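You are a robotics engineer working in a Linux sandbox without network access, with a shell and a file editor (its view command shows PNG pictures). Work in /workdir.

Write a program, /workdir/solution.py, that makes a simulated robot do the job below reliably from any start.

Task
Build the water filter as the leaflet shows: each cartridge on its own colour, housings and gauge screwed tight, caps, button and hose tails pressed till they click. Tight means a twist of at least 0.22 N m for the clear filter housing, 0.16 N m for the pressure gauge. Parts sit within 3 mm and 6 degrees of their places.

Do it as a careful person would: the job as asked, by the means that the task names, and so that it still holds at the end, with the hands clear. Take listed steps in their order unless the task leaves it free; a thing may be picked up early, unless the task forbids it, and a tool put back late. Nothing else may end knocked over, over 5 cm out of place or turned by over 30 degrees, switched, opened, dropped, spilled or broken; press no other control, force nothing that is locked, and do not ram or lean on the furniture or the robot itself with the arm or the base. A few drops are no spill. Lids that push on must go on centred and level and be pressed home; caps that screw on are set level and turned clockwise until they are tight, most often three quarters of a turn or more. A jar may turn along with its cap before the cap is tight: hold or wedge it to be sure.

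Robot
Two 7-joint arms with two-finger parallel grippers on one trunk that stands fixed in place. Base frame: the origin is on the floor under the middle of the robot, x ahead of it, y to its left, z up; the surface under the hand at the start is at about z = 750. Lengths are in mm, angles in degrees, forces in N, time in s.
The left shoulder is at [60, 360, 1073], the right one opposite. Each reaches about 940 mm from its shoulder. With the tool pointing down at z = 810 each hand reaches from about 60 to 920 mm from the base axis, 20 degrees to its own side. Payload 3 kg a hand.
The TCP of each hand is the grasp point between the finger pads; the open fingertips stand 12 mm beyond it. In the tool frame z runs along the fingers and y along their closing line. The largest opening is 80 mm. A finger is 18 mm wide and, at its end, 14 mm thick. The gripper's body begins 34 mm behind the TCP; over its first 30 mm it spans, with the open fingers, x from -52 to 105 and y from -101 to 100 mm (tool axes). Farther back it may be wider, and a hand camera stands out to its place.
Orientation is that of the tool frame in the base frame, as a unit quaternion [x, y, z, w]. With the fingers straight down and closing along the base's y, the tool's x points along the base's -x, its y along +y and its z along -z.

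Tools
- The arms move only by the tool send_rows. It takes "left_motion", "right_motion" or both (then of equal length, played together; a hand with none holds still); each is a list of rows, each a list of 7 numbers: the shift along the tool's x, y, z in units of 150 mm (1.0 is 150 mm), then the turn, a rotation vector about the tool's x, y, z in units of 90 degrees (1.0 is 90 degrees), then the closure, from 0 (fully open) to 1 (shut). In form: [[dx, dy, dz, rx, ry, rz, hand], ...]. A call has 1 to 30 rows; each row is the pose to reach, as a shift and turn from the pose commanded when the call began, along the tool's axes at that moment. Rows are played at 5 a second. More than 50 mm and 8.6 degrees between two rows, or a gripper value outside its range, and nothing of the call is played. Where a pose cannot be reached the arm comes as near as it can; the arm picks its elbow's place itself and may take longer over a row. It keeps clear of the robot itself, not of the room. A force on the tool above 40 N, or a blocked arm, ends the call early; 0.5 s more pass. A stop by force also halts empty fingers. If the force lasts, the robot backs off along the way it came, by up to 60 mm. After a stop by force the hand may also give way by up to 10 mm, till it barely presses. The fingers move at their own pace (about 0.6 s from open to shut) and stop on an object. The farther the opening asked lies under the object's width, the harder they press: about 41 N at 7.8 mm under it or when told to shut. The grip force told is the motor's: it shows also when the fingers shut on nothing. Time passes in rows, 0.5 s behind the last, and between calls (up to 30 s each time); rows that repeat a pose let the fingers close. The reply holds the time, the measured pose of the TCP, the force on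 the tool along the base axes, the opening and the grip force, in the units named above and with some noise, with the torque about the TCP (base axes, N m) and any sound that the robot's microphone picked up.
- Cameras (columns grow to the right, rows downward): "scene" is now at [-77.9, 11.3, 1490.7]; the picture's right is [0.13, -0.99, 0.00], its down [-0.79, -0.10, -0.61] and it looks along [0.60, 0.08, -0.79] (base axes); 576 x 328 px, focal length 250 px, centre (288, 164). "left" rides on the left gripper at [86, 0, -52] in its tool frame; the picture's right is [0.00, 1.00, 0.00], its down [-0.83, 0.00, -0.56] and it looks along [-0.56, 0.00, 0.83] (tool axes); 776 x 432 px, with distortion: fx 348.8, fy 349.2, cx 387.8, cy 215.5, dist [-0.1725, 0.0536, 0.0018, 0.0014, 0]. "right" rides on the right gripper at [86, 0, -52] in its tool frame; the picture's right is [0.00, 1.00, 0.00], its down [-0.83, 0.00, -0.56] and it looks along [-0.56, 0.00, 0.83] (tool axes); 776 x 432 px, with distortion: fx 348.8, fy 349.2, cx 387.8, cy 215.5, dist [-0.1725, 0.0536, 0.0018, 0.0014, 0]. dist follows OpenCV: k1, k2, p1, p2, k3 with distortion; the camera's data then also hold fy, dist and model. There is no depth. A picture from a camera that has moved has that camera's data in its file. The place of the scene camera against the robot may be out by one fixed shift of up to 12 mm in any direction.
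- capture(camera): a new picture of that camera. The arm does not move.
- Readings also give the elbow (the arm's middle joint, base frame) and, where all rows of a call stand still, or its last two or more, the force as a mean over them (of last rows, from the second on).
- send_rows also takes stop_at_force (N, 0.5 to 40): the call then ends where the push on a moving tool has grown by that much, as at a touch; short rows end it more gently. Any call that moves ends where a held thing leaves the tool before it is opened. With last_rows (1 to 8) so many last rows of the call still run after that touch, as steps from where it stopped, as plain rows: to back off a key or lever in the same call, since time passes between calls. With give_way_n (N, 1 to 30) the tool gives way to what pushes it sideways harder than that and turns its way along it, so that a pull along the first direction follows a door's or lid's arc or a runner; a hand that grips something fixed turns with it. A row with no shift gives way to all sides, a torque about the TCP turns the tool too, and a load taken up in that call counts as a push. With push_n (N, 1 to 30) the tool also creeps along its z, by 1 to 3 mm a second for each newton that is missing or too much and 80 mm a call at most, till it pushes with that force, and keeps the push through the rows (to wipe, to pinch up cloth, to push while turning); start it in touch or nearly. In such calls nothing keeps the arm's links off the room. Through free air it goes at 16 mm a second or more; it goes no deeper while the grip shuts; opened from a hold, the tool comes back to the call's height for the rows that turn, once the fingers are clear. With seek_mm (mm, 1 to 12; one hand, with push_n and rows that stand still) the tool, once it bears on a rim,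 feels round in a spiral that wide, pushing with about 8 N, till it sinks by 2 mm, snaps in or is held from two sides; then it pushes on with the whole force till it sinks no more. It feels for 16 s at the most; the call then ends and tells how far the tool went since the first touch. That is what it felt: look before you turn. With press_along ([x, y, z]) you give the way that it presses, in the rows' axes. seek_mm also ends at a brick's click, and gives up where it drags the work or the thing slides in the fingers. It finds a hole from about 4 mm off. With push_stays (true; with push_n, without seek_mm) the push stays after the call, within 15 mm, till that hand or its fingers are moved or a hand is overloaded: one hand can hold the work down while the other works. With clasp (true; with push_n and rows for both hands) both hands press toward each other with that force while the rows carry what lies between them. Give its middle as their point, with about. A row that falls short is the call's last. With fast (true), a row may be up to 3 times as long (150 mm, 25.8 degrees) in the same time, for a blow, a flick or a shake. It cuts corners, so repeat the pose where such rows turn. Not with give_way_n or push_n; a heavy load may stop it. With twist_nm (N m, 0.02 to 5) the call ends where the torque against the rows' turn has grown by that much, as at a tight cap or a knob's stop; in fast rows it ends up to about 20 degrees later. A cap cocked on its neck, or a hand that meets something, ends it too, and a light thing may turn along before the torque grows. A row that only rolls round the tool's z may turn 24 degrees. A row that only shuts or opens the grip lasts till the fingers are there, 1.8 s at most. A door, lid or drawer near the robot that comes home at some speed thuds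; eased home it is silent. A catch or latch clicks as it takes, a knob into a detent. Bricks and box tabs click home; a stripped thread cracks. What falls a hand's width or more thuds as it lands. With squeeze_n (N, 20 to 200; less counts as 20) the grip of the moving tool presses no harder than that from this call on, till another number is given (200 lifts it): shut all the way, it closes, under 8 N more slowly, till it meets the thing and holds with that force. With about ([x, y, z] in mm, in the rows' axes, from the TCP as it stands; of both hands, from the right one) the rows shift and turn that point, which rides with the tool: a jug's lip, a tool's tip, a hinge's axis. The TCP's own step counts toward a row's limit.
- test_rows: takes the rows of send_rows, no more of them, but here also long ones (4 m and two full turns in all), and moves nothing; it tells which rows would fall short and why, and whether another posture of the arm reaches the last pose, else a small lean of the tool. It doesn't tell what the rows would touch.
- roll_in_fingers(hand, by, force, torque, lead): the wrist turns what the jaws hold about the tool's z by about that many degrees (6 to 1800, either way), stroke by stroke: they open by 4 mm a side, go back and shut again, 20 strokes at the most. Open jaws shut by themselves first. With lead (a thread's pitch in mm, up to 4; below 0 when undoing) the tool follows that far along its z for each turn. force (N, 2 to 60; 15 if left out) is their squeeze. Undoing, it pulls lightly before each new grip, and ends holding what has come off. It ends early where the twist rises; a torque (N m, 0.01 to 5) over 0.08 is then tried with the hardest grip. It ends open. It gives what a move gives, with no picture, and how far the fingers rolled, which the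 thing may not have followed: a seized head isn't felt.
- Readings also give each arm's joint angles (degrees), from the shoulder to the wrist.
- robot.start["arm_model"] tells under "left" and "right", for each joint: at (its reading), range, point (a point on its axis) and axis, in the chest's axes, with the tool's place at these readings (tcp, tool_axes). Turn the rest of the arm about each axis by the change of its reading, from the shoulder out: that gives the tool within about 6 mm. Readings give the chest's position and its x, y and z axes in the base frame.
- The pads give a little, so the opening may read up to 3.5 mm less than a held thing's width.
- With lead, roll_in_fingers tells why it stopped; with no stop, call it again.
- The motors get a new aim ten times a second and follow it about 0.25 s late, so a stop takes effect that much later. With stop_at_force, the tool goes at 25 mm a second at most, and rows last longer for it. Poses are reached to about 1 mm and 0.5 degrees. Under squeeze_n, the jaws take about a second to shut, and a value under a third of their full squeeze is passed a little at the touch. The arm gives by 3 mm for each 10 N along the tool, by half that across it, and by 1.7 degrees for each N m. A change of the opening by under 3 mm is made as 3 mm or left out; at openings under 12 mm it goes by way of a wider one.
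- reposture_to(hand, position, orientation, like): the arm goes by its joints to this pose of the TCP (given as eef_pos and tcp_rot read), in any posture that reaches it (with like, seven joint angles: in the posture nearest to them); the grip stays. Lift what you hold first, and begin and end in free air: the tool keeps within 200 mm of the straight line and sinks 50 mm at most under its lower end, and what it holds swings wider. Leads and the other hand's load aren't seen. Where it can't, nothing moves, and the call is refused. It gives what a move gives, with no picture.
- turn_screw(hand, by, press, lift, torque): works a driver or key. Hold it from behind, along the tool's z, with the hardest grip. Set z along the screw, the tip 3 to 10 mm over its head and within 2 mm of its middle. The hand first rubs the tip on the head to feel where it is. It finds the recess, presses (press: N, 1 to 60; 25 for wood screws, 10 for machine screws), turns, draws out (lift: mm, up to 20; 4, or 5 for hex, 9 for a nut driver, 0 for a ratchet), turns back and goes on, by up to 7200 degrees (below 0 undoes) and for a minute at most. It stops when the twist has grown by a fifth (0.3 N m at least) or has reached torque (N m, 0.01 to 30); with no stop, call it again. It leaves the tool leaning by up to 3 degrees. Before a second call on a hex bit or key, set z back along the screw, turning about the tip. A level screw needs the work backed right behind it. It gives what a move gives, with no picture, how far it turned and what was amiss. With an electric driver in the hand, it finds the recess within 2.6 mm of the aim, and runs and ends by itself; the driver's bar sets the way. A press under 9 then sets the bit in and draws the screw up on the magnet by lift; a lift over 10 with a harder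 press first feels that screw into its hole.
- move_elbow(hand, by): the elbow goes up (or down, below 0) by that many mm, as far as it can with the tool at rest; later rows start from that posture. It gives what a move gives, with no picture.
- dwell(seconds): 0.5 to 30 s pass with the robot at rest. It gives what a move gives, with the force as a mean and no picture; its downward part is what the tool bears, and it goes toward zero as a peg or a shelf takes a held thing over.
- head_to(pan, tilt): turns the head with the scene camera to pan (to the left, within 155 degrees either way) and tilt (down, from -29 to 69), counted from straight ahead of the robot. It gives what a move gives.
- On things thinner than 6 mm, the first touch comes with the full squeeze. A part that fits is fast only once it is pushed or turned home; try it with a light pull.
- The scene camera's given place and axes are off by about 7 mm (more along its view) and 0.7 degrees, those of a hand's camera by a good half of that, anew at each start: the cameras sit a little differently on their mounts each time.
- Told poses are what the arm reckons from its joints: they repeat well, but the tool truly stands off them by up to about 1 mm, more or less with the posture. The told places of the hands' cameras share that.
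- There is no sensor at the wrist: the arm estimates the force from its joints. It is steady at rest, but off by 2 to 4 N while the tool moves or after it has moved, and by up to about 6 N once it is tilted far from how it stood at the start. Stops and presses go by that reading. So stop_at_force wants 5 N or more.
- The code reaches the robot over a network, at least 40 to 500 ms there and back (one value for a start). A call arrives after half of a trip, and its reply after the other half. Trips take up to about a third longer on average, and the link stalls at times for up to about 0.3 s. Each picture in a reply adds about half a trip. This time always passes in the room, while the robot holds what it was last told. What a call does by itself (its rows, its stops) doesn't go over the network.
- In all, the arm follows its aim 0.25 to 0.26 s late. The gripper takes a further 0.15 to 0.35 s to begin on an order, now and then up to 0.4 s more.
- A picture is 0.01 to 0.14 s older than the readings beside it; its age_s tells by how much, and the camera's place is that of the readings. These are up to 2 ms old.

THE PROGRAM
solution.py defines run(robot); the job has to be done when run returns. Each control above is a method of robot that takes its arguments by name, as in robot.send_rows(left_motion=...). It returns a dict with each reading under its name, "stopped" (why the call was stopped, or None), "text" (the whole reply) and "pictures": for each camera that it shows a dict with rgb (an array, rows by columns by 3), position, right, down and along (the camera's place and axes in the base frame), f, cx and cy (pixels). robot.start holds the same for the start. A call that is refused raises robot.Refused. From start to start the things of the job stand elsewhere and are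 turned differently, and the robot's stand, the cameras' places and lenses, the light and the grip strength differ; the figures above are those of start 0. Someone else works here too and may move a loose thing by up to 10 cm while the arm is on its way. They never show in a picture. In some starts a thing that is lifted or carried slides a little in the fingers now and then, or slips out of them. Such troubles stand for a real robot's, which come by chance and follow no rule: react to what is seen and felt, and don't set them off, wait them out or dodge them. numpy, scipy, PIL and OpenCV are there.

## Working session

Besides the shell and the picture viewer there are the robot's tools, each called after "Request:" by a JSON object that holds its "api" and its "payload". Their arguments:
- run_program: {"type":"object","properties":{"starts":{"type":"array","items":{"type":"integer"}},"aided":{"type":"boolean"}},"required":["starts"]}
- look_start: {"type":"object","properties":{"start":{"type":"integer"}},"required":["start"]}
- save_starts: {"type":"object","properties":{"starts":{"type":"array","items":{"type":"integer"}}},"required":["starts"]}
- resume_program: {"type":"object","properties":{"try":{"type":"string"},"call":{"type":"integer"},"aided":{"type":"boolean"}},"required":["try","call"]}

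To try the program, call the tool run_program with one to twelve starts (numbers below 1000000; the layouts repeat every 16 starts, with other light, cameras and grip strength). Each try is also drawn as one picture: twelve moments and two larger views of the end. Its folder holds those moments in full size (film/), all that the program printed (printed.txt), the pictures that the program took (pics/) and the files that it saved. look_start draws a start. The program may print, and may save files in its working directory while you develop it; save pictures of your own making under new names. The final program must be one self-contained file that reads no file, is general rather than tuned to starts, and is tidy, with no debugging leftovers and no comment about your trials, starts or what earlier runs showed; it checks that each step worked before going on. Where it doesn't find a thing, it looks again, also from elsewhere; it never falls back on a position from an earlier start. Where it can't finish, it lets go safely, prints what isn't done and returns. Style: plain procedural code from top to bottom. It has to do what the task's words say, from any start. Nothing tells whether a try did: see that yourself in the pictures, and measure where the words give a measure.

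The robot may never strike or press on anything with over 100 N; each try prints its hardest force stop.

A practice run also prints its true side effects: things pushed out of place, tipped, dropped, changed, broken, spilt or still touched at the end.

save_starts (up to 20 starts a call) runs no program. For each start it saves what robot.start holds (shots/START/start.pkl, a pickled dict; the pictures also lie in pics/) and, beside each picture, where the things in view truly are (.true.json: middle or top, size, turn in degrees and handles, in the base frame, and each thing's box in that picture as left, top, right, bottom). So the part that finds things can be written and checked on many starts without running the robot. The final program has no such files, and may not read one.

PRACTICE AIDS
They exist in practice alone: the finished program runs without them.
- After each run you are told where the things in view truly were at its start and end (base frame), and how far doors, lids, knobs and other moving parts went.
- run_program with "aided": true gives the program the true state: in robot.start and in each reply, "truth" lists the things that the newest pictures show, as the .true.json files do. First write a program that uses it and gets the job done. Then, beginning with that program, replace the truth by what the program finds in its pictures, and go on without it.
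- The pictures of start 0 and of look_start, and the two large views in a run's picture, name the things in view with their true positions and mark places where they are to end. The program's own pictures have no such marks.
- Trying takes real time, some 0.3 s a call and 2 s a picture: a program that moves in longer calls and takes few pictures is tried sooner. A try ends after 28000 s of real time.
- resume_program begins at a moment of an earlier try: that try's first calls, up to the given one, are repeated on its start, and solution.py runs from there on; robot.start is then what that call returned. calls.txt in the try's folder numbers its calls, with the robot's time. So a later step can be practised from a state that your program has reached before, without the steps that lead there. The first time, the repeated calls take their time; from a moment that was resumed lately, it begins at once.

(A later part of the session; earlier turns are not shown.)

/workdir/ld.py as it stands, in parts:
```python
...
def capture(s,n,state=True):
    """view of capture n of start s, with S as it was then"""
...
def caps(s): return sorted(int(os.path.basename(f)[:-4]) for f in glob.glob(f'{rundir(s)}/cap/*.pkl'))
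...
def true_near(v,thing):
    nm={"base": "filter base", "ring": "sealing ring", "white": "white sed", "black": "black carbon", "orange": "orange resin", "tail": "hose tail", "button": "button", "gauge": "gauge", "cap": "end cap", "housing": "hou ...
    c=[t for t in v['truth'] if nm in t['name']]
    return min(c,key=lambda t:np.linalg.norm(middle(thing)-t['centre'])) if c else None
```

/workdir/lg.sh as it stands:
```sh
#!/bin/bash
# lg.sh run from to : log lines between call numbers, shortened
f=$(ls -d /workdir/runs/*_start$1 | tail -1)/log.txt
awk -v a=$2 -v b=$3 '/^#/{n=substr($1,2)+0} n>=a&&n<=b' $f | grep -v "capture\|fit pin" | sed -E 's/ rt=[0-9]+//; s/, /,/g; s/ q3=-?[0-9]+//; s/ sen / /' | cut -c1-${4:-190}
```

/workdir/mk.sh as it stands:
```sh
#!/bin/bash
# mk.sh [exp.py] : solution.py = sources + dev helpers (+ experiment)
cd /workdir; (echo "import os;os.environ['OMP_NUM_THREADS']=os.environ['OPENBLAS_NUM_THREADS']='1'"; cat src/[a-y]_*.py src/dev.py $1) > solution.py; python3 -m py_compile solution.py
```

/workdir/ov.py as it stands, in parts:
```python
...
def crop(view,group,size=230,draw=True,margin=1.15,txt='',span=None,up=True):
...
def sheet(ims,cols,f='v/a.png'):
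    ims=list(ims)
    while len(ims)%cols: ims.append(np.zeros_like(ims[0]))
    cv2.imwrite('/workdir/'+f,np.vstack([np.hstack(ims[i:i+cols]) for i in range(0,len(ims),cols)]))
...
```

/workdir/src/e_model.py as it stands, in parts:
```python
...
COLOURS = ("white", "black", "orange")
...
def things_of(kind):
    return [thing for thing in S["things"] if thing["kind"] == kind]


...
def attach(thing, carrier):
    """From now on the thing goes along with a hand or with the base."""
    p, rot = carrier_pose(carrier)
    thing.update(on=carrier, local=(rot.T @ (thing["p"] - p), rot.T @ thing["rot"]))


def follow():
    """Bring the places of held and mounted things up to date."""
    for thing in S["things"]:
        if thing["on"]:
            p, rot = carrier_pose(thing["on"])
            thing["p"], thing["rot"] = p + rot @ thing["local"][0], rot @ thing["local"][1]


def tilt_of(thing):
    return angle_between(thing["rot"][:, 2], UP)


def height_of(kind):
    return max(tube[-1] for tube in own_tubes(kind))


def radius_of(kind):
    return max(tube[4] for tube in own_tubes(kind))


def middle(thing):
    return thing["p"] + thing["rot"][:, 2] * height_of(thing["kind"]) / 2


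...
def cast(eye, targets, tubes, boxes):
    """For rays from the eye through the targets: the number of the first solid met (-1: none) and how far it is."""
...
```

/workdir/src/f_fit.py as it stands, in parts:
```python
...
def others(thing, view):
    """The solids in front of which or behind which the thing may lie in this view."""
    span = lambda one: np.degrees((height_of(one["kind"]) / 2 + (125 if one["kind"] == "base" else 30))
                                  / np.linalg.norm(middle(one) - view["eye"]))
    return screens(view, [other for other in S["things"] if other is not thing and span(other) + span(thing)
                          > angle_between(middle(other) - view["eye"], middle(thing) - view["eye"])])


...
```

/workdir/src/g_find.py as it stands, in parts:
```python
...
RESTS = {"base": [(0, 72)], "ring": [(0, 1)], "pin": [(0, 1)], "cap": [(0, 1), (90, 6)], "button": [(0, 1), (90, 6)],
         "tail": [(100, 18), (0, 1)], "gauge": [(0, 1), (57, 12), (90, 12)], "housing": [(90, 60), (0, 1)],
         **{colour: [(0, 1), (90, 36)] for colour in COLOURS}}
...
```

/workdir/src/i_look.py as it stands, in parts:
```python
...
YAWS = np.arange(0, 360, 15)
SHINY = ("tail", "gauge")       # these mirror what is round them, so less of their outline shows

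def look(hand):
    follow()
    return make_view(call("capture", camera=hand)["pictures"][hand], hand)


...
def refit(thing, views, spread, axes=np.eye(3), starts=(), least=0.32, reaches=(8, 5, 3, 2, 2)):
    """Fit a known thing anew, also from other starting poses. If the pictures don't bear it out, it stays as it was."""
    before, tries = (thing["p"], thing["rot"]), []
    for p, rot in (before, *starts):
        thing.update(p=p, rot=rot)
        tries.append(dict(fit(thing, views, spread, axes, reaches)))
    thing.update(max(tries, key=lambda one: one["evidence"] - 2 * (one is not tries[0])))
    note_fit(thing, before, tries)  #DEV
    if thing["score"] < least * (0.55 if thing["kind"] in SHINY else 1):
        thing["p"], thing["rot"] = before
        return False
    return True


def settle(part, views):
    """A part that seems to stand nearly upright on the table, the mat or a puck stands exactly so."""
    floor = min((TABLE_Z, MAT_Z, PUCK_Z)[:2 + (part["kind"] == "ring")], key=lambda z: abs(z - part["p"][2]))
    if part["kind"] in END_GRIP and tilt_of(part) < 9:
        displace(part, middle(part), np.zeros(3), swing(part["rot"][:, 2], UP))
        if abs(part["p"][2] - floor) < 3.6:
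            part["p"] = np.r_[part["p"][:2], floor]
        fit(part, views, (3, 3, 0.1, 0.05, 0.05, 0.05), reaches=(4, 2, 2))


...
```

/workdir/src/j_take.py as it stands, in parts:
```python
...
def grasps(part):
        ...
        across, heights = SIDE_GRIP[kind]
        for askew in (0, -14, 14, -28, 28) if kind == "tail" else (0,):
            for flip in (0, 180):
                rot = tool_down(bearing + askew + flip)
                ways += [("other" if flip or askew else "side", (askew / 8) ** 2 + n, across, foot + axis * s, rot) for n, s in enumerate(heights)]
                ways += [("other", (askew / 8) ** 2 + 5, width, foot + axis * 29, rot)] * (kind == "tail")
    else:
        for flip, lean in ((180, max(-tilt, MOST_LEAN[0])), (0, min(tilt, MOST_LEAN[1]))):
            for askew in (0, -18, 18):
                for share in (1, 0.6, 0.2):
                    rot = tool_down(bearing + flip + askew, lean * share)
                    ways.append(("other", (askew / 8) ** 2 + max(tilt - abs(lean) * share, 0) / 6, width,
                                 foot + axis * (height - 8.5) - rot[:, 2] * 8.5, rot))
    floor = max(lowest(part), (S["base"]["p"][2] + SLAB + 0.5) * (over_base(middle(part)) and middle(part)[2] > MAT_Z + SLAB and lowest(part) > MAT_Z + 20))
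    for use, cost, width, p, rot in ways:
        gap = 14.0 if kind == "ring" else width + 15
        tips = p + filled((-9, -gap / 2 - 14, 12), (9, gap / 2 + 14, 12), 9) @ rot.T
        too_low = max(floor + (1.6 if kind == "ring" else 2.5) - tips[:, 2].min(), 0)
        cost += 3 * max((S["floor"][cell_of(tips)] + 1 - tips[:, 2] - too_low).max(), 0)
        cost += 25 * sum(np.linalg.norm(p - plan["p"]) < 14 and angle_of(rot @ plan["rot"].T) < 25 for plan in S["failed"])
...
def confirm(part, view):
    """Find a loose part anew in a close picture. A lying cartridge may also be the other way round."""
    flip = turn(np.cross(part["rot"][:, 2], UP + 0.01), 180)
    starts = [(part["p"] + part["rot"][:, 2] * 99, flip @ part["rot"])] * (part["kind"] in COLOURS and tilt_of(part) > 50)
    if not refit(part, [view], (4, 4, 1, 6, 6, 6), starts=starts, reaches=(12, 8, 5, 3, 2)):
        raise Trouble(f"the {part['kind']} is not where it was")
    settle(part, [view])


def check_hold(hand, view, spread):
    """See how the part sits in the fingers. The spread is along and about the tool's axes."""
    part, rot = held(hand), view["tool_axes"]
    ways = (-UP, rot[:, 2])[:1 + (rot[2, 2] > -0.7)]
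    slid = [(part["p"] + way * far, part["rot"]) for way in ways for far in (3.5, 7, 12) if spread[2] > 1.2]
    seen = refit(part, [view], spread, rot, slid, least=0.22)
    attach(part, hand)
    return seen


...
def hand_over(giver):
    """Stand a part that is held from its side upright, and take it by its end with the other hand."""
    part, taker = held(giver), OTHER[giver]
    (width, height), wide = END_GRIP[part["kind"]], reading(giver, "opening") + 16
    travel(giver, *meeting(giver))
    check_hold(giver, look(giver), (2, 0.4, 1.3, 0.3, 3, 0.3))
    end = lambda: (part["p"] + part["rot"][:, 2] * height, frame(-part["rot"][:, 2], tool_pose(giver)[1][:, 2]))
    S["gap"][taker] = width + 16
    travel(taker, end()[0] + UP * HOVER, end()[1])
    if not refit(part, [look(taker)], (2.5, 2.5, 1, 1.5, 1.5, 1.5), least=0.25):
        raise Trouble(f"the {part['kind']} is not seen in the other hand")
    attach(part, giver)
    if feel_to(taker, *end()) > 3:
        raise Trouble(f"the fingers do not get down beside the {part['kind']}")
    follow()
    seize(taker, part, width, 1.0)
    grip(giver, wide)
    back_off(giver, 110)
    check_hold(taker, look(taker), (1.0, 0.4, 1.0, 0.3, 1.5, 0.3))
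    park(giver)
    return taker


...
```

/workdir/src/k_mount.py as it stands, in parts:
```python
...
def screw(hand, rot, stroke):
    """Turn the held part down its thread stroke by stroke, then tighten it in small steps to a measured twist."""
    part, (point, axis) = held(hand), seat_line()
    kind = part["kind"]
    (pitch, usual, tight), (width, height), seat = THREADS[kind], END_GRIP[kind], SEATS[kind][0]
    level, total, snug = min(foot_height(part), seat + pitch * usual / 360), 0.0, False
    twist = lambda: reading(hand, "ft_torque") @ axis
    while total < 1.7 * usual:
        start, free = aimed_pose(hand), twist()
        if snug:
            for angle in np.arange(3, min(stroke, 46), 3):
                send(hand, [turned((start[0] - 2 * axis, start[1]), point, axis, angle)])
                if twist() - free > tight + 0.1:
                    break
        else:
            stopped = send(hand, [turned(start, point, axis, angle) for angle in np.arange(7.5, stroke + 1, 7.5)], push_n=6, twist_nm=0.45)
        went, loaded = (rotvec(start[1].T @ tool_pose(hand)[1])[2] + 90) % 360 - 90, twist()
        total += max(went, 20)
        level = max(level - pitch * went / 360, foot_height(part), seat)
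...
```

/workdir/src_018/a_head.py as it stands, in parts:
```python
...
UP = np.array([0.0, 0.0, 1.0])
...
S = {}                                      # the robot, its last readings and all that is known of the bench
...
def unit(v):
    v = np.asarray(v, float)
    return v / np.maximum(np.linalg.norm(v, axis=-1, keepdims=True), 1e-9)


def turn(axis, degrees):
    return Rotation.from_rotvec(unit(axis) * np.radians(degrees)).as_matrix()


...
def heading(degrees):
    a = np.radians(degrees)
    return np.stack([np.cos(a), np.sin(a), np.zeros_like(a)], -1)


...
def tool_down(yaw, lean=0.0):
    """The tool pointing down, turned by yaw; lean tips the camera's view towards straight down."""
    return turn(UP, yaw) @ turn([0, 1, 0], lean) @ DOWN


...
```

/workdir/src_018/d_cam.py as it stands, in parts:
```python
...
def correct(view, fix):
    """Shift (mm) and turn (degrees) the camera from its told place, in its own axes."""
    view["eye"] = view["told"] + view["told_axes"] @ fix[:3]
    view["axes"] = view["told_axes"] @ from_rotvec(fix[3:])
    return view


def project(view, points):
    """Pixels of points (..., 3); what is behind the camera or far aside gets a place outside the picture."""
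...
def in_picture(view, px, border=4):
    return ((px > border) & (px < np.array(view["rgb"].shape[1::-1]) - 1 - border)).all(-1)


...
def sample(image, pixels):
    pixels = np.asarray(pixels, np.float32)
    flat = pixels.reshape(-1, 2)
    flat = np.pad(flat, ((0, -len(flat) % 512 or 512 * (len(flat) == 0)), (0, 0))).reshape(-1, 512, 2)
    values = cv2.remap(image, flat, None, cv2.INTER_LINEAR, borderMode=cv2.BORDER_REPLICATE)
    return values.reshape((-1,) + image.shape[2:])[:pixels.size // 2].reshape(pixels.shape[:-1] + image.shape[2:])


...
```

```bash
cd /workdir && ./lg.sh 146 222 277 150 | grep -v "squee\|fit base" | cut -c1-135 | tail -62
```

```text
#222 rep t=494.3  R0 [300.0 -520.0 1119.9] F[0.5 -1.2 -0.1] T0.02 o69.0 q7=-33 
#223 t=497.6  L12 [546.7 96.8 1084.3] F[-0.1 0.1 -0.1] T0.12 o36.7 q7=-47 
  fit housing left 0.45/17 moved [0.2,-0.2,-0.0] 0.2d 17 18 9 -4 ERR[-0.5 0.4 -1.0] tilt 0/0
#225 t=504.4 stop_=7 L27 [545.8 97.4 965.7] F[-2.1 -0.1 1.7] T0.01 o36.7 q7=-43 
  fit housing left 0.40/7 moved [-0.3,0.6,-0.0] 0.2d 7 6 -4 -14 ERR[-0.7 0.0 -0.7] tilt 1/1
#227 t=508.0 stop_=7 L13 [545.2 98.2 953.2] F[-0.3 0.1 2.2] T0.12 o36.7 q7=-43 STOP row 11 (left hand): F changed by as much as was ask
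#228 t=509.6 stop_=7 L7 [545.3 98.1 953.2] F[-1.5 2.3 3.2] T0.1 o36.7 q7=-43 STOP row 5 (left hand): F changed by as much as was asked;
  height housing 43.54 aside [0.6,0.2,-0.0] clicked False
#229 t=513.8 push_=6 twist=0.45 L18 [546.3 96.7 952.2] F[1.3 2.4 6.9] T0.09 o36.7 q7=-175 
stroke housing went 134.61 total 134.61 level 42.55 42.55 snug False twist 0.02 -0.01
#231 t=517.1  L7 [544.9 95.4 953.1] F[-0.7 -0.3 0.2] T0.17 o48.6 q7=-43 
#232 t=518.1  L2 [544.3 98.2 952.0] F[0.3 -1.2 1.6] T0.14 o48.6 q7=-44 
#234 t=525.1 push_=6 twist=0.45 L18 [546.1 96.8 950.8] F[1.6 -0.5 6.8] T0.28 o36.7 q7=-175 
stroke housing went 134.86 total 269.47 level 41.43 41.36 snug False twist 0.02 0.18
#236 t=528.7  L7 [545.4 97.8 952.5] F[-0.1 -0.9 0.7] T-0.03 o48.6 q7=-43 
#237 t=529.7  L2 [545.3 96.6 950.5] F[0.7 -1.9 0.8] T-0.09 o48.6 q7=-43 
#239 t=537.6 push_=6 twist=0.45 L18 [544.5 97.6 949.7] F[2.3 0.4 6.5] T0.02 o36.7 q7=-176 
stroke housing went 135.28 total 404.75 level 40.43 40.43 snug False twist -0.02 0.15
#241 t=541.0  L7 [544.1 97.9 951.5] F[1.2 -1.3 -0.3] T0.13 o48.6 q7=-43 
#242 t=542.0  L2 [545.3 98.2 949.4] F[0.2 -0.6 0.0] T0.26 o48.6 q7=-44 
#244 t=548.2 push_=6 twist=0.45 L18 [546.1 96.8 948.6] F[-0.2 0.2 7.1] T0.14 o36.7 q7=-175 
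stroke housing went 135.15 total 539.9 level 39.54 39.54 snug False twist -0.01 -0.1
#246 t=552.0  L7 [544.3 96.8 949.8] F[1.5 -2.1 1.1] T0.11 o48.6 q7=-43 
#247 t=553.0  L2 [545.9 97.4 948.6] F[-0.9 -1.9 1.2] T0.14 o48.6 q7=-43 
#249 t=558.9 push_=6 twist=0.45 L18 [545.6 97.0 947.8] F[0.9 -3.9 5.1] T0.02 o36.7 q7=-175 
stroke housing went 135.3 total 675.2 level 38.64 38.64 snug False twist -0.03 -0.1
#251 t=562.5  L7 [544.5 97.5 949.4] F[-1.3 -1.2 0.6] T0.06 o48.6 q7=-43 
#252 t=563.5  L2 [544.8 97.5 947.7] F[-1.5 -2.1 1.0] T0.09 o48.6 q7=-43 
#254 t=569.8 push_=6 twist=0.45 L18 [545.5 97.0 946.5] F[0.1 -1.9 6.4] T0.07 o36.7 q7=-175 
stroke housing went 135.14 total 810.34 level 37.52 37.45 snug False twist 0.04 0.06
#256 t=573.4  L7 [544.9 97.0 947.7] F[-0.7 0.3 -0.3] T0.13 o48.6 q7=-43 
#257 t=574.3  L2 [544.8 98.1 946.5] F[0.9 0.9 -0.5] T0.21 o48.6 q7=-43 
#259 t=580.4 push_=6 twist=0.45 L18 [546.2 96.6 945.3] F[2.2 -3.5 2.4] T-0.11 o36.7 q7=-175 
stroke housing went 135.34 total 945.68 level 36.43 36.43 snug False twist -0.03 -0.26
#261 t=584.0  L7 [545.5 97.3 946.8] F[0.6 -0.1 -0.9] T0.12 o48.6 q7=-43 
#262 t=585.0  L2 [544.2 98.1 946.2] F[-0.3 -1.1 1.3] T0.18 o48.6 q7=-44 
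#264 t=590.9 push_=6 twist=0.45 L18 [546.2 96.7 944.9] F[-0.2 -0.8 6.5] T0.28 o36.7 q7=-175 
stroke housing went 135.48 total 1081.16 level 35.3 35.24 snug False twist 0.07 0.15
#266 t=594.5  L7 [544.9 97.7 945.7] F[1.3 -0.6 0.6] T0.09 o48.6 q7=-42 
#267 t=595.5  L2 [544.9 97.2 944.9] F[-2.1 -1.0 0.8] T0.08 o48.6 q7=-43 
#269 t=597.9 push_=6 twist=0.45 L18 [545.0 96.7 944.8] F[1.6 -2.1 2.1] T-0.15 o36.7 q7=-50 STOP row 3 (left hand): the torque grew by t
stroke housing went 7.79 total 1101.16 level 35.23 35.1 snug False twist -0.23 -0.22
#271 t=600.1  L2 [545.6 97.0 949.2] F[0.4 0.7 0.7] T0.01 o48.6 q7=-43 
#272 t=601.1  L2 [544.6 97.8 944.4] F[-0.1 -0.5 1.7] T0.22 o48.6 q7=-43 
#274 t=603.6  L1 [545.1 98.0 944.6] F[-1.4 0.8 6.1] T0.85 o37.1 q7=-45 
stroke housing went 1.74 total 1121.16 level 35.33 35.33 snug True twist 0.63 0.57
#276 t=606.8  L5 [544.8 98.0 1002.6] F[-0.5 0.0 -0.2] T-0.01 o49.0 q7=-48 
  fit housing  0.40/12 moved [-0.3,0.1,-1.1] 0.3d 12 10 -4 ERR[-0.2 0.1 -0.8] tilt 0/0
seated housing [-0.3,0.1,-1.1] 0.28
PLAN #277 t=606.8 housing>black: left side housing [455.0,357.0,785.0] tilt 91 cost 13 mount
```

```bash
cd /workdir && cat > t27.py <<'E'
from ld import *
def hole(part,view):
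    out=[]
    axis=part['rot'][:,2]
    for end in (-1,1):
        face=middle(part)+end*axis*height_of(part['kind'])/2
        far=np.linalg.norm(view['eye']-face);facing=end*unit(view['eye']-face)@axis
        pts=face+np.multiply.outer((0.5,2.2,radius_of(part['kind'])-2.6),heading(YAWS)@part['rot'].T)
        px=project(view,pts)
        if facing>.2 and in_picture(view,px).all() and (cast(view['eye'],pts[2],*others(part,view))[1]>far-3).all():
            L=sample(view['smooth'],px).sum(-1)
            out.append((end,facing,far,1-np.percentile(L[:2],25)/np.median(L[2])))
    return out
rows=[]
for s in (145,146,148,149,151,154,130,131,133,136,137,139):
    C=caps(s);capture(s,C[16]);things=[t for t in S['things'] if t['kind'] in('button','cap')];keep=dict(S)
    for n in C[:16]:
        v=capture(s,n,False);correct(v,S['fix'][v['hand']])
        for t in things:
            for e in hole(t,v):
                if e[2]<650: rows.append((s,n,t['kind'],round(tilt_of(t)),*np.round(e,2)))
    for n in C[16:]:
        v=capture(s,n)
        for t in S['things']:
            if t['kind'] in('button','cap') and not t['on'] and np.linalg.norm(middle(t)-v['eye'])<380:
                if refit(t,[v],(4,4,1,6,6,6)) if 'note_fit' in globals() or not globals().update(note_fit=lambda *a:0) else 0:
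                    tr=true_near(v,t)
                    for e in hole(t,v): rows.append((s,n,t['kind'],tr and tr.get('tilt'),*np.round(e,2)))
pickle.dump(rows,open('v/hole.pkl','wb'))
for k in('button','cap'):
  for lo,hi in((0,200),(200,380),(380,650)):
    a=np.array([r[7] for r in rows if r[2]==k and r[3] is not None and r[3]<45 and lo<r[6]<hi]);print(k,lo,len(a),np.percentile(a,[0,5,50,95,100]))
for r in rows:
    if r[3] is not None and r[3]>45: print(*r,end=' | ')
E
python3 t27.py | cut -c1-5000
```

```text
Traceback (most recent call last):
  File "/workdir/t27.py", line 26, in <module>
    if refit(t,[v],(4,4,1,6,6,6)) if 'note_fit' in globals() or not globals().update(note_fit=lambda *a:0) else 0:
       ~~~~~^^^^^^^^^^^^^^^^^^^^^
  File "<string>", line 1026, in refit
NameError: name 'note_fit' is not defined
```

```bash
cd /workdir && echo "note_fit=note_stock=note_height=note_plan=note_trouble=lambda *a:None" >> ld.py && sed -i "s/ if 'note_fit' in globals.*else 0:/:/" t27.py && python3 t27.py | cut -c1-5000
```

```text
button 0 25 [-0.01 -0.01  0.01  0.03  0.03]
button 200 46 [-0.1  -0.06  0.    0.03  0.04]
button 380 41 [-0.08 -0.05  0.    0.03  0.04]
cap 0 80 [-0.17 -0.12  0.02  0.06  0.08]
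cap 200 401 [-0.23 -0.11  0.02  0.06  0.12]
cap 380 174 [-0.16 -0.02  0.02  0.06  0.09]
151 41 button 90 1.0 0.28 126.02 0.6 | 151 52 button 90 1.0 0.45 362.73 0.61 | 151 74 button 180 1.0 0.83 144.0 0.74 | 151 110 button 180 1.0 0.86 371.01 0.79 | 151 112 button 180 1.0 0.83 144.59 0.73 | 151 148 button 180 1.0 0.87 371.61 0.77 | 151 150 button 180 1.0 0.83 144.85 0.73 | 151 186 button 180 1.0 0.86 372.28 0.8 | 151 188 button 180 1.0 0.83 144.08 0.76 | 151 224 button 180 1.0 0.86 371.31 0.8 | 151 238 button 180 1.0 0.81 141.49 0.68 | 151 275 button 180 1.0 0.82 141.5 0.76 | 151 312 button 180 1.0 0.81 141.07 0.72 | 
```

```bash
cd /workdir && cat > t28.py <<'E'
from ld import *
s=151;C=caps(s);capture(s,C[16]);t=things_of('button')[0];ims=[]
for n in C[:16]:
    v=capture(s,n,False);correct(v,S['fix'][v['hand']])
    if in_picture(v,project(v,middle(t))): 
        ims.append(crop(v,[t],200,draw=False,margin=2.5));print(n,(v['eye']-middle(t)).round(),(unit(v['eye']-middle(t))@t['rot'][:,2]).round(2))
sheet(ims,6)
E
python3 t28.py
```

```text
8 [ 27. 407. 383.] 0.08
10 [ 51.  26. 350.] 0.1
12 [ 93.  56. 347.] 0.22
14 [ 12. 151. 329.] 0.03
29 [  90. -222.  344.] 0.12
31 [  10. -318.  325.] -0.08
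```

View /workdir/v/a.png

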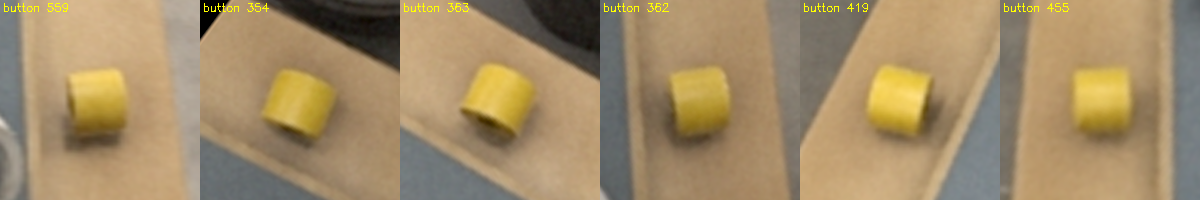

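```bash
cd /workdir && python3 - <<'E'
import re
def sub(f,a,b,n=1):
    s=open('src/'+f).read(); assert s.count(a)>=1,(f,a); open('src/'+f,'w').write(s.replace(a,b) if n==0 else s.replace(a,b,n))
sub('i_look.py','''SHINY = ("tail", "gauge")       # these mirror what is round them, so less of their outline shows''',
'''FAINT = ("tail", "gauge", "housing")        # shiny or clear, so that less of their outline shows''')
sub('i_look.py','''    thing.update(max(tries, key=lambda one: one["evidence"] - 2 * (one is not tries[0])))
''','''    rivals = [one for one in tries if one["evidence"] > tries[0]["evidence"] + 2 and one["score"] > max(0.9 * tries[0]["score"], 0.2)]
    thing.update(max(rivals, key=lambda one: one["evidence"], default=tries[0]))
''')
sub('i_look.py','in SHINY','in FAINT')
sub('i_look.py','''def settle(part, views):
    """A part that seems to stand nearly upright on the table, the mat or a puck stands exactly so."""
''','''def reversed_pose(part):
    """The part's pose if it lay the other way round."""
    length = 99.0 if part["kind"] in COLOURS else height_of(part["kind"])
    return part["p"] + part["rot"][:, 2] * length, part["rot"] * (1, -1, -1)


def mind_hole(part, views):
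    """Only the hole tells the two ends of a button or a cap apart: see at which end it is."""
    vote, axis = 0.0, part["rot"][:, 2]
    for view in views if part["kind"] in ("button", "cap") else ():
        end = np.sign((view["eye"] - middle(part)) @ axis)
        face = middle(part) + end * axis * height_of(part["kind"]) / 2
        far, facing = np.linalg.norm(view["eye"] - face), abs(unit(view["eye"] - face) @ axis)
        circles = face + np.multiply.outer((0.5, 2.2, 6.8), heading(YAWS) @ part["rot"].T)
        px = project(view, circles)
        if facing > max(0.25, far / 1000) and in_picture(view, px).all():
            if (cast(view["eye"], circles[1], *others(part, view))[1] > far - 5).all():
                light = sample(view["smooth"], px).sum(-1)
                vote -= end * facing / far * (0.72 - np.percentile(light[:2], 25) / (np.median(light[2]) + 1))
    if vote < 0:
        part["p"], part["rot"] = reversed_pose(part)


def settle(part, views):
    """A part that seems to stand nearly upright on the table, the mat or a puck stands exactly so."""
    mind_hole(part, views)
''')
sub('j_take.py','''    flip = turn(np.cross(part["rot"][:, 2], UP + 0.01), 180)
    starts = [(part["p"] + part["rot"][:, 2] * 99, flip @ part["rot"])] * (part["kind"] in COLOURS and tilt_of(part) > 50)
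''','''    starts = [reversed_pose(part)] * (part["kind"] in COLOURS and tilt_of(part) > 50)
''')
sub('j_take.py','''    seen = refit(part, [view], spread, rot, slid, least=0.22)
    attach(part, hand)
    return seen
''','''    if refit(part, [view], spread, rot, slid, least=0.22):
        mind_hole(part, [view])
    attach(part, hand)
''')
sub('j_take.py','''            for askew in (0, -18, 18):
                for share in (1, 0.6, 0.2):
                    rot = tool_down(bearing + flip + askew, lean * share)
''','''            for yaw, askew in [(yaw, 0) for yaw in YAWS[::2]] if tilt > 160 else [(bearing + flip, a) for a in (0, -18, 18)]:
                for share in (1, 0.6, 0.2):
                    rot = tool_down(yaw + askew, lean * share)
''')
sub('j_take.py','''    if not refit(part, [look(taker)], (2.5, 2.5, 1, 1.5, 1.5, 1.5), least=0.25):''',
'''    slid = [(part["p"] - UP * far, part["rot"]) for far in (5, 10)]
    if not refit(part, [look(taker)], (2.5, 2.5, 1, 1.5, 1.5, 1.5), starts=slid, least=0.25):''')
sub('g_find.py','"gauge": [(0, 1), (57, 12), (90, 12)]','"gauge": [(0, 1), (57, 12), (90, 12), (180, 1)]')
sub('k_mount.py','np.arange(3, min(stroke, 46), 3)','np.arange(2, min(stroke, 41), 2)')
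sub('k_mount.py','''        if snug:
            for angle in''','''        stopped = False
        if snug:
            for angle in''')
E
cat > t27.py <<'E'
from ld import *
for s,ns in ((151,(41,52,63,66,74,77,110,112)),(146,(171,175)),(149,(176,180)),(145,(38,41))):
  for n in ns:
    n=min(caps(s),key=lambda c:abs(c-n));v=capture(s,n);follow()
    for t in S['things']:
        if t['kind'] in('button','cap') and np.linalg.norm(middle(t)-v['eye'])<380 and refit(t,[v],(4,4,1,6,6,6)):
            a=t['rot'][:,2];mind_hole(t,[v]);tr=true_near(v,t);print(s,n,t['kind'],t['on'],'FLIP' if a@t['rot'][:,2]<0 else '',round(tilt_of(t)),tr and tr.get('tilt'),end=' | ')
E
python3 t27.py; grep -n "seen = \|= check_hold\|if not check_hold" src/*.py
```

```text
151 41 button None FLIP 90 90 | 151 52 button None FLIP 91 90 | 151 63 cap None  4 0 | 151 63 button None  91 90 | 151 66 button left FLIP 87 90 | 151 74 cap None  3 0 | 151 74 cap None  1 0 | 151 74 button None FLIP 177 180 | 151 77 cap None  1 0 | 151 77 button left FLIP 178 180 | 151 110 cap None  2 0 | 151 110 cap None  2 0 | 151 110 button None FLIP 177 180 | 151 112 cap None  1 0 | 151 112 cap None  2 0 | 151 112 cap None  1 0 | 151 112 button None FLIP 177 180 | 146 175 cap None  36 34 | 146 175 cap None  36 34 | 149 178 cap None  27 26 | 149 181 cap right  29 26 | 145 39 cap None  2 0 | 145 39 cap None  1 0 | 145 39 button None  3 0 | 145 42 cap None  3 0 | 145 42 button left  4 1 | src/g_find.py:43:        seen = in_picture(view, px) & (sample(covered(view, level), px) == 0)
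src/g_find.py:106:    seen = [view for view in views if in_picture(view, project(view, middle(thing)), 12)
```

```bash
cd /workdir && ./mk.sh
```

```text
(no output)
```

Request:
{"api": "run_program", "payload": {"starts": [160,163,166,167,168,169], "aided": true}}

```text
start 160: the program ran to its end; ended at 1389 s after 645 calls; force stops 1, the hardest at 40 N; side effects: none; picture: runs/020_start160/film.png
truly, at the start (base frame, mm): blue filter base middle [564.0, 43.0, 790.0], turned 95.0 degrees; red sealing ring middle [398.0, -250.0, 772.0], turned -90.0 degrees; white sediment cartridge middle [423.0, 427.0, 810.0], turned 132.0 degrees; red sealing ring middle [490.0, -250.0, 772.0], turned -90.0 degrees; black carbon cartridge middle [601.0, 307.0, 810.0], turned -173.0 degrees; red sealing ring middle [582.0, -250.0, 772.0], turned -90.0 degrees; orange resin cartridge middle [418.0, 19.0, 810.0], turned 58.0 degrees; brass hose tail middle [434.0, -84.0, 766.0], turned -46.0 degrees; brass hose tail middle [333.0, -34.0, 761.0], turned -178.0 degrees; yellow air vent button middle [386.0, 319.0, 766.0], turned 132.0 degrees; pressure gauge middle [337.0, -332.0, 766.0], turned 172.0 degrees; green end cap middle [493.0, -142.0, 764.0], turned -58.0 degrees; green end cap middle [367.0, -102.0, 764.0], turned 37.0 degrees; green end cap middle [663.0, -138.0, 757.0], turned 153.0 degrees; clear filter housing middle [354.0, 384.0, 784.0], turned -15.0 degrees; clear filter housing middle [374.0, 119.0, 784.0], turned -124.0 degrees
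truly, at the end (base frame, mm): blue filter base middle [563.0, 39.0, 790.0], turned 96.0 degrees; red sealing ring middle [532.0, 121.0, 790.0], turned -61.0 degrees; white sediment cartridge middle [551.0, -48.0, 856.0], turned 133.0 degrees; red sealing ring middle [541.0, 37.0, 790.0], turned -106.0 degrees; black carbon cartridge middle [542.0, 38.0, 856.0], turned -173.0 degrees; red sealing ring middle [551.0, -47.0, 790.0], turned -88.0 degrees; orange resin cartridge middle [533.0, 122.0, 856.0], turned 57.0 degrees; brass hose tail middle [594.0, 151.0, 806.0], turned 91.0 degrees; brass hose tail middle [617.0, -64.0, 806.0], turned -119.0 degrees; yellow air vent button middle [601.0, 86.0, 796.0], turned 104.0 degrees; pressure gauge middle [610.0, 1.0, 802.0], turned 136.0 degrees; green end cap middle [551.0, -48.0, 909.0], turned -59.0 degrees; green end cap middle [542.0, 38.0, 909.0], turned 33.0 degrees; green end cap middle [533.0, 122.0, 909.0], turned 153.0 degrees; clear filter housing middle [551.0, -48.0, 868.0], turned -136.0 degrees; clear filter housing middle [533.0, 122.0, 868.0], turned -36.0 degrees
The water filter is built.

start 163: the program ran to its end; ended at 1354 s after 605 calls; force stops 0; side effects: none; picture: runs/020_start163/film.png
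truly, at the start (base frame, mm): blue filter base middle [528.0, 74.0, 790.0], turned -91.0 degrees; red sealing ring middle [405.0, -297.0, 772.0], turned -90.0 degrees; white sediment cartridge middle [533.0, 250.0, 810.0], turned -88.0 degrees; red sealing ring middle [497.0, -298.0, 772.0], turned -90.0 degrees; black carbon cartridge middle [640.0, 255.0, 810.0], turned -176.0 degrees; red sealing ring middle [589.0, -298.0, 772.0], turned -90.0 degrees; orange resin cartridge middle [413.0, 143.0, 810.0], turned -113.0 degrees; brass hose tail middle [386.0, 25.0, 766.0], turned 116.0 degrees; brass hose tail middle [433.0, 74.0, 766.0], turned 148.0 degrees; yellow air vent button middle [366.0, 201.0, 766.0], turned 100.0 degrees; pressure gauge middle [331.0, -106.0, 764.0], turned -96.0 degrees; green end cap middle [364.0, -193.0, 764.0], turned -124.0 degrees; green end cap middle [419.0, -60.0, 764.0], turned 6.0 degrees; green end cap middle [721.0, -228.0, 757.0], turned 158.0 degrees; clear filter housing middle [371.0, 317.0, 785.0], turned 33.0 degrees; clear filter housing middle [500.0, 378.0, 784.0], turned 82.0 degrees
truly, at the end (base frame, mm): blue filter base middle [530.0, 76.0, 790.0], turned -91.0 degrees; red sealing ring middle [549.0, -8.0, 790.0], turned -74.0 degrees; white sediment cartridge middle [554.0, 161.0, 856.0], turned -88.0 degrees; red sealing ring middle [552.0, 76.0, 790.0], turned -92.0 degrees; black carbon cartridge middle [551.0, 76.0, 856.0], turned -177.0 degrees; red sealing ring middle [553.0, 161.0, 790.0], turned -117.0 degrees; orange resin cartridge middle [550.0, -9.0, 856.0], turned -113.0 degrees; brass hose tail middle [485.0, -31.0, 806.0], turned -92.0 degrees; yellow air vent button middle [486.0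, 35.0, 796.0], turned 101.0 degrees; pressure gauge middle [488.0, 120.0, 802.0], turned -51.0 degrees; green end cap middle [550.0, -9.0, 909.0], turned -124.0 degrees; clear filter housing middle [549.0, -9.0, 868.0], turned 85.0 degrees; clear filter housing middle [553.0, 161.0, 868.0], turned 62.0 degrees; clear filter housing middle [551.0, 76.0, 868.0], turned 84.0 degrees; clothes peg jaw middle [550.0, -679.0, 860.0], turned to -0.0 degrees (shut 0.0, open 18.0); clothes peg middle [561.0, -679.0, 860.0], turned -89.0 degrees
truly, parts that move: clothes peg jaw turns from 0 (shut) to 18 (open) degrees: -0 at the start, -0 to -0 on the way, -0 at the end
The water filter is built.

start 166: the program ran to its end; ended at 1380 s after 624 calls; force stops 1, the hardest at 40 N; side effects: none; picture: runs/020_start166/film.png
truly, at the start (base frame, mm): blue filter base middle [680.0, 60.0, 790.0], turned -90.0 degrees; red sealing ring middle [548.0, -250.0, 772.0], turned -90.0 degrees; white sediment cartridge middle [565.0, 217.0, 810.0], turned 163.0 degrees; red sealing ring middle [640.0, -250.0, 772.0], turned -90.0 degrees; black carbon cartridge middle [803.0, 290.0, 803.0], turned -12.0 degrees; red sealing ring middle [732.0, -250.0, 772.0], turned -90.0 degrees; orange resin cartridge middle [558.0, 305.0, 810.0], turned -145.0 degrees; brass hose tail middle [605.0, -141.0, 766.0], turned -17.0 degrees; brass hose tail middle [512.0, 203.0, 766.0], turned -18.0 degrees; yellow air vent button middle [485.0, -118.0, 762.0], turned 35.0 degrees; pressure gauge middle [532.0, 52.0, 772.0], turned 72.0 degrees; green end cap middle [552.0, -8.0, 764.0], turned -151.0 degrees; green end cap middle [572.0, -85.0, 764.0], turned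 38.0 degrees; green end cap middle [716.0, -118.0, 764.0], turned -79.0 degrees; clear filter housing middle [641.0, 265.0, 833.0], turned -173.0 degrees; clear filter housing middle [536.0, 133.0, 785.0], turned -55.0 degrees
truly, at the end (base frame, mm): blue filter base middle [681.0, 58.0, 790.0], turned -89.0 degrees; red sealing ring middle [701.0, 143.0, 790.0], turned -107.0 degrees; white sediment cartridge middle [701.0, 143.0, 856.0], turned 163.0 degrees; red sealing ring middle [702.0, 58.0, 790.0], turned -71.0 degrees; black carbon cartridge middle [702.0, 58.0, 856.0], turned -12.0 degrees; red sealing ring middle [704.0, -27.0, 790.0], turned -88.0 degrees; orange resin cartridge middle [703.0, -27.0, 856.0], turned -145.0 degrees; brass hose tail middle [637.0, 166.0, 806.0], turned 93.0 degrees; brass hose tail middle [639.0, -50.0, 806.0], turned 93.0 degrees; yellow air vent button middle [639.0, 15.0, 796.0], turned 27.0 degrees; pressure gauge middle [638.0, 100.0, 802.0], turned 72.0 degrees; green end cap middle [702.0, 58.0, 909.0], turned 36.0 degrees; green end cap middle [703.0, -27.0, 909.0], turned -79.0 degrees; clear filter housing middle [701.0, 143.0, 868.0], turned 179.0 degrees; clear filter housing middle [702.0, 58.0, 868.0], turned -79.0 degrees; clear filter housing middle [703.0, -27.0, 868.0], turned -27.0 degrees
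The water filter is built.

start 167: the program ran to its end; ended at 1423 s after 609 calls; force stops 0; side effects: none; picture: runs/020_start167/film.png
truly, at the start (base frame, mm): blue filter base middle [530.0, 10.0, 790.0], turned -90.0 degrees; red sealing ring middle [398.0, -300.0, 772.0], turned -90.0 degrees; white sediment cartridge middle [541.0, 197.0, 810.0], turned 154.0 degrees; red sealing ring middle [490.0, -300.0, 772.0], turned -90.0 degrees; black carbon cartridge middle [613.0, 224.0, 810.0], turned -163.0 degrees; red sealing ring middle [582.0, -300.0, 772.0], turned -90.0 degrees; orange resin cartridge middle [503.0, 294.0, 810.0], turned -145.0 degrees; brass hose tail middle [360.0, 256.0, 766.0], turned -177.0 degrees; brass hose tail middle [418.0, 215.0, 766.0], turned -45.0 degrees; yellow air vent button middle [326.0, 83.0, 760.0], turned -84.0 degrees; pressure gauge middle [415.0, -9.0, 772.0], turned 50.0 degrees; green end cap middle [372.0, -96.0, 764.0], turned -49.0 degrees; green end cap middle [508.0, -154.0, 764.0], turned 71.0 degrees; green end cap middle [663.0, -236.0, 757.0], turned 101.0 degrees; clear filter housing middle [396.0, 393.0, 783.0], turned 36.0 degrees; clear filter housing middle [411.0, 79.0, 785.0], turned -152.0 degrees
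truly, at the end (base frame, mm): blue filter base middle [528.0, 11.0, 790.0], turned -91.0 degrees; red sealing ring middle [546.0, -74.0, 790.0], turned -91.0 degrees; white sediment cartridge middle [552.0, 95.0, 856.0], turned 153.0 degrees; red sealing ring middle [549.0, 10.0, 790.0], turned -88.0 degrees; black carbon cartridge middle [550.0, 11.0, 856.0], turned -164.0 degrees; red sealing ring middle [551.0, 96.0, 790.0], turned -48.0 degrees; orange resin cartridge middle [548.0, -74.0, 856.0], turned -146.0 degrees; brass hose tail middle [488.0, 120.0, 806.0], turned -104.0 degrees; brass hose tail middle [483.0, -96.0, 806.0], turned -120.0 degrees; yellow air vent button middle [484.0, -31.0, 796.0], turned -47.0 degrees; pressure gauge middle [487.0, 54.0, 802.0], turned 93.0 degrees; green end cap middle [550.0, 11.0, 909.0], turned -51.0 degrees; green end cap middle [548.0, -74.0, 909.0], turned 69.0 degrees; green end cap middle [552.0, 95.0, 909.0], turned 100.0 degrees; clear filter housing middle [549.0, 10.0, 868.0], turned 108.0 degrees; clear filter housing middle [552.0, 95.0, 868.0], turned 108.0 degrees
The water filter is built.

start 168: the program ran to its end; ended at 1423 s after 654 calls; force stops 3, the hardest at 40 N; side effects: none; picture: runs/020_start168/film.png
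truly, at the start (base frame, mm): blue filter base middle [525.0, 36.0, 790.0], turned -104.0 degrees; red sealing ring middle [398.0, -250.0, 772.0], turned -90.0 degrees; white sediment cartridge middle [370.0, 106.0, 810.0], turned -156.0 degrees; red sealing ring middle [490.0, -250.0, 772.0], turned -90.0 degrees; black carbon cartridge middle [560.0, 219.0, 810.0], turned 169.0 degrees; red sealing ring middle [582.0, -250.0, 772.0], turned -90.0 degrees; orange resin cartridge middle [401.0, 355.0, 810.0], turned 54.0 degrees; brass hose tail middle [335.0, 345.0, 761.0], turned -164.0 degrees; brass hose tail middle [353.0, 42.0, 766.0], turned -52.0 degrees; yellow air vent button middle [393.0, -64.0, 766.0], turned -137.0 degrees; pressure gauge middle [499.0, 254.0, 772.0], turned 143.0 degrees; green end cap middle [330.0, -27.0, 757.0], turned 73.0 degrees; green end cap middle [340.0, -152.0, 763.0], turned 33.0 degrees; green end cap middle [664.0, -227.0, 757.0], turned -105.0 degrees; clear filter housing middle [331.0, 195.0, 782.0], turned -126.0 degrees; clear filter housing middle [499.0, 345.0, 785.0], turned -32.0 degrees
truly, at the end (base frame, mm): blue filter base middle [526.0, 34.0, 790.0], turned -105.0 degrees; red sealing ring middle [524.0, -53.0, 790.0], turned -72.0 degrees; white sediment cartridge middle [568.0, 112.0, 856.0], turned -156.0 degrees; red sealing ring middle [545.0, 29.0, 790.0], turned -92.0 degrees; black carbon cartridge middle [546.0, 29.0, 856.0], turned 168.0 degrees; red sealing ring middle [567.0, 111.0, 790.0], turned -89.0 degrees; orange resin cartridge middle [524.0, -53.0, 856.0], turned 54.0 degrees; brass hose tail middle [511.0, 150.0, 806.0], turned -107.0 degrees; brass hose tail middle [456.0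, -59.0, 806.0], turned 111.0 degrees; yellow air vent button middle [473.0, 4.0, 796.0], turned -139.0 degrees; pressure gauge middle [495.0, 86.0, 802.0], turned 142.0 degrees; green end cap middle [546.0, 29.0, 909.0], turned 73.0 degrees; green end cap middle [524.0, -53.0, 909.0], turned 27.0 degrees; green end cap middle [568.0, 112.0, 909.0], turned -105.0 degrees; clear filter housing middle [524.0, -53.0, 868.0], turned -77.0 degrees; clear filter housing middle [567.0, 111.0, 868.0], turned 134.0 degrees
The water filter is built.

start 169: the program ran to its end; ended at 1705 s after 657 calls; force stops 1, the hardest at 40 N; side effects: none; picture: runs/020_start169/film.png
truly, at the start (base frame, mm): blue filter base middle [530.0, 110.0, 790.0], turned -90.0 degrees; red sealing ring middle [398.0, -200.0, 772.0], turned -90.0 degrees; white sediment cartridge middle [398.0, 203.0, 810.0], turned -95.0 degrees; red sealing ring middle [490.0, -200.0, 772.0], turned -90.0 degrees; black carbon cartridge middle [616.0, 292.0, 810.0], turned 164.0 degrees; red sealing ring middle [582.0, -200.0, 772.0], turned -90.0 degrees; orange resin cartridge middle [422.0, 277.0, 810.0], turned -17.0 degrees; brass hose tail middle [377.0, 252.0, 766.0], turned -57.0 degrees; brass hose tail middle [388.0, -40.0, 766.0], turned -135.0 degrees; yellow air vent button middle [352.0, 175.0, 766.0], turned -31.0 degrees; pressure gauge middle [377.0, 111.0, 772.0], turned -34.0 degrees; green end cap middle [335.0, -53.0, 761.0], turned -160.0 degrees; green end cap middle [432.0, -62.0, 764.0], turned -78.0 degrees; green end cap middle [609.0, -89.0, 764.0], turned 135.0 degrees; clear filter housing middle [401.0, 400.0, 785.0], turned 79.0 degrees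; clear filter housing middle [495.0, 288.0, 833.0], turned 86.0 degrees
truly, at the end (base frame, mm): blue filter base middle [533.0, 108.0, 790.0], turned -90.0 degrees; red sealing ring middle [554.0, 109.0, 790.0], turned -91.0 degrees; white sediment cartridge middle [555.0, 193.0, 856.0], turned -109.0 degrees; red sealing ring middle [554.0, 22.0, 790.0], turned -87.0 degrees; black carbon cartridge middle [555.0, 108.0, 856.0], turned 164.0 degrees; orange resin cartridge middle [554.0, 23.0, 856.0], turned -16.0 degrees; brass hose tail middle [490.0, 1.0, 806.0], turned -118.0 degrees; brass hose tail middle [491.0, 217.0, 806.0], turned 92.0 degrees; yellow air vent button middle [490.0, 66.0, 796.0], turned -17.0 degrees; pressure gauge middle [491.0, 151.0, 802.0], turned -34.0 degrees; green end cap middle [554.0, 23.0, 909.0], turned -150.0 degrees; green end cap middle [555.0, 193.0, 909.0], turned -78.0 degrees; green end cap middle [555.0, 108.0, 909.0], turned 134.0 degrees; clear filter housing middle [554.0, 23.0, 868.0], turned 107.0 degrees; clear filter housing middle [555.0, 193.0, 868.0], turned 76.0 degrees; clear filter housing middle [554.0, 108.0, 868.0], turned 108.0 degrees
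The water filter is built.
```

```bash
cd /workdir; cp -r src src_020; for k in 160 163 166 167 168 169; do echo "== $k"; grep -h -A1 "^TROUBLE\|CRASH" runs/020_start$k/log.txt | grep "^TROUBLE\|CRASH"| cut -c1-150; grep -h "STAGE\|finish\|^END" runs/020_start$k/log.txt | cut -c1-120; grep -h "^stroke" runs/020_start$k/log.txt | grep "snug True" | awk '{printf "%s went %s tot %s tw %s; ", $2,$4,$6,$13}'; echo; grep -B1 "40 N" runs/020_start$k/log.txt | cut -c1-130; done
```

```text
== 160
PLAN #35 t=73.9 button>button: right side housing [354.0, 385.0, 784.0] tilt 90 cost 10 STAGE
PLAN #108 t=282.6 tail>out: right other tail [434.0, -84.0, 764.0] tilt 98 cost 45 STAGE
PLAN #153 t=392.0 gauge>gauge: right other gauge [336.0, -332.0, 766.0] tilt 55 cost 61 STAGE
END 1388.7 cpu 189.14
gauge went 2.51 tot 1467.9 tw 0.83; housing went 1.14 tot 1120.61 tw 0.46; housing went 0.84 tot 1121.69 tw 0.64; housing went 0.48 tot 1121.15 tw 0.73; 
#324 sen t=711.4 rt=1104  R2 [419.2 -238.7 784.6] F[0.2 -1.0 8.1] T-0.27 o13.0 q3=-2 q7=76 
#325 sen t=712.6 rt=1106 squee=20 R1 [419.7 -238.4 784.7] F[0.6 -0.7 3.1] T-0.2 o5.7 q3=-2 q7=76 STOP row 1 (right hand): F passed
== 163
PLAN #51 t=137.2 tail>in: right other tail [386.0, 25.0, 764.0] tilt 98 cost 56 STAGE
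PLAN #93 t=245.5 tail>out: right end orange [413.0, 143.0, 810.0] tilt 0 cost 2 STAGE
PLAN #105 t=275.0 tail>out: left other tail [432.0, 75.0, 764.0] tilt 95 cost 48 STAGE
END 1353.4 cpu 193.39
gauge went 0.95 tot 1462.64 tw 0.43; housing went 0.91 tot 1119.57 tw 0.69; housing went 0.59 tot 1120.86 tw 0.67; housing went 0.75 tot 1119.52 tw 0.62; 
== 166
TROUBLE #256 the ring has slipped
TROUBLE #446 the housing is not where it was
TROUBLE #536 reposture_to was refused: it found no way there; nothing moved
PLAN #35 t=73.6 button>button: right other button [486.0, -118.0, 761.0] tilt 30 cost 57 STAGE
PLAN #96 t=245.7 tail>out: left end white [564.0, 217.0, 810.0] tilt 0 cost 2 STAGE
END 1379.6 cpu 192.35
gauge went 1.33 tot 1458.44 tw 0.39; housing went 0.77 tot 1121.13 tw 0.69; housing went 1.12 tot 1120.75 tw 0.48; housing went 1.06 tot 1120.5 tw 0.72; 
#253 sen t=590.9 rt=961  R2 [733.7 -274.5 785.1] F[-0.1 1.4 5.3] T-0.02 o13.5 q3=12 q7=15 
#254 sen t=592.0 rt=963 squee=20 R1 [733.4 -274.1 785.2] F[2.3 0.7 1.1] T0.01 o7.2 q3=12 q7=15 STOP row 1 (right hand): F passed i
== 167
PLAN #35 t=77.7 button>button: right other button [327.0, 84.0, 760.0] tilt 87 cost 53 STAGE
PLAN #63 t=172.9 tail>in: right other tail [360.0, 257.0, 766.0] tilt 99 cost 59 STAGE
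PLAN #106 t=282.6 tail>out: right other tail [419.0, 215.0, 765.0] tilt 99 cost 76 STAGE
END 1423.0 cpu 185.5
gauge went 3.65 tot 1461.23 tw 0.27; gauge went 1.29 tot 1481.23 tw 0.4; housing went 0.84 tot 1121.64 tw 0.62; housing went 0.96 tot 1134.86 tw 0.64; housing went 0.59 tot 1122.62 tw 0.72; 
== 168
TROUBLE #127 the tail does not click
TROUBLE #576 the base is not where it was
PLAN #85 t=208.9 tail>out: left end white [370.0, 107.0, 810.0] tilt 0 cost 2 STAGE
PLAN #134 finish ('tail', 'out')
PLAN #145 t=352.0 gauge>gauge: left end black [560.0, 219.0, 810.0] tilt 0 cost 0 STAGE
PLAN #371 t=804.0 cap>orange: left other cap [341.0, -153.0, 764.0] tilt 34 cost 45 STAGE
END 1423.0 cpu 197.12
gauge went 7.72 tot 1462.67 tw 0.45; housing went 7.53 tot 1121.22 tw 0.77; housing went 5.42 tot 1122.26 tw 0.53; housing went 3.48 tot 1119.56 tw 0.53; 
  height tail 30.63 aside [1.6, 1.2, 0.0] clicked False
#82 sen t=204.1 rt=502 push_=30 L5 [509.3 150.8 816.0] F[-0.9 -0.5 -0.7] T0.04 o9.7 q3=10 q7=-58 STOP row 5 (left hand): F passed 
--
  height tail 31.14 aside [0.0, 0.8, 0.0] clicked False
#124 sen t=300.2 rt=610 push_=30 R5 [457.3 -55.1 818.5] F[0.7 -2.7 4.9] T0.1 o9.7 q3=24 q7=-63 STOP row 3 (right hand): F passed i
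--
#271 sen t=607.0 rt=952  R2 [418.7 -239.1 784.8] F[1.3 1.1 6.3] T0.23 o14.0 q3=8 q7=88 
#272 sen t=608.1 rt=953 squee=20 R1 [419.6 -239.2 784.8] F[1.3 1.1 2.6] T0.09 o7.6 q3=7 q7=88 STOP row 1 (right hand): F passed it
== 169
TROUBLE #228 the fingers did not get the ring
TROUBLE #259 the ring has slipped
TROUBLE #272 the fingers did not get the ring
TROUBLE #285 the fingers did not get the ring
PLAN #35 t=88.1 button>button: right end white [399.0, 203.0, 810.0] tilt 0 cost 4 STAGE
PLAN #62 t=186.2 tail>in: left end housing [495.0, 288.0, 833.0] tilt 0 cost 1 STAGE
PLAN #104 t=306.4 tail>out: right end orange [422.0, 277.0, 810.0] tilt 0 cost 5 STAGE
PLAN #409 t=1084.9 cap>orange: right other cap [335.0, -53.0, 760.0] tilt 22 cost 60 STAGE
END 1704.6 cpu 207.92
gauge went 7.05 tot 1462.63 tw 0.76; housing went 5.04 tot 1120.11 tw 0.76; housing went 0.84 tot 1120.98 tw 0.59; housing went 2.95 tot 1121.2 tw 0.69; 
#226 sen t=622.0 rt=952  R2 [491.2 -176.1 784.8] F[2.0 1.0 4.2] T0.13 o13.8 q3=21 q7=43 
#227 sen t=623.4 rt=955 squee=20 R1 [491.0 -176.4 784.9] F[1.8 2.0 1.0] T0.16 o9.5 q3=21 q7=43 STOP row 1 (right hand): F passed i
```

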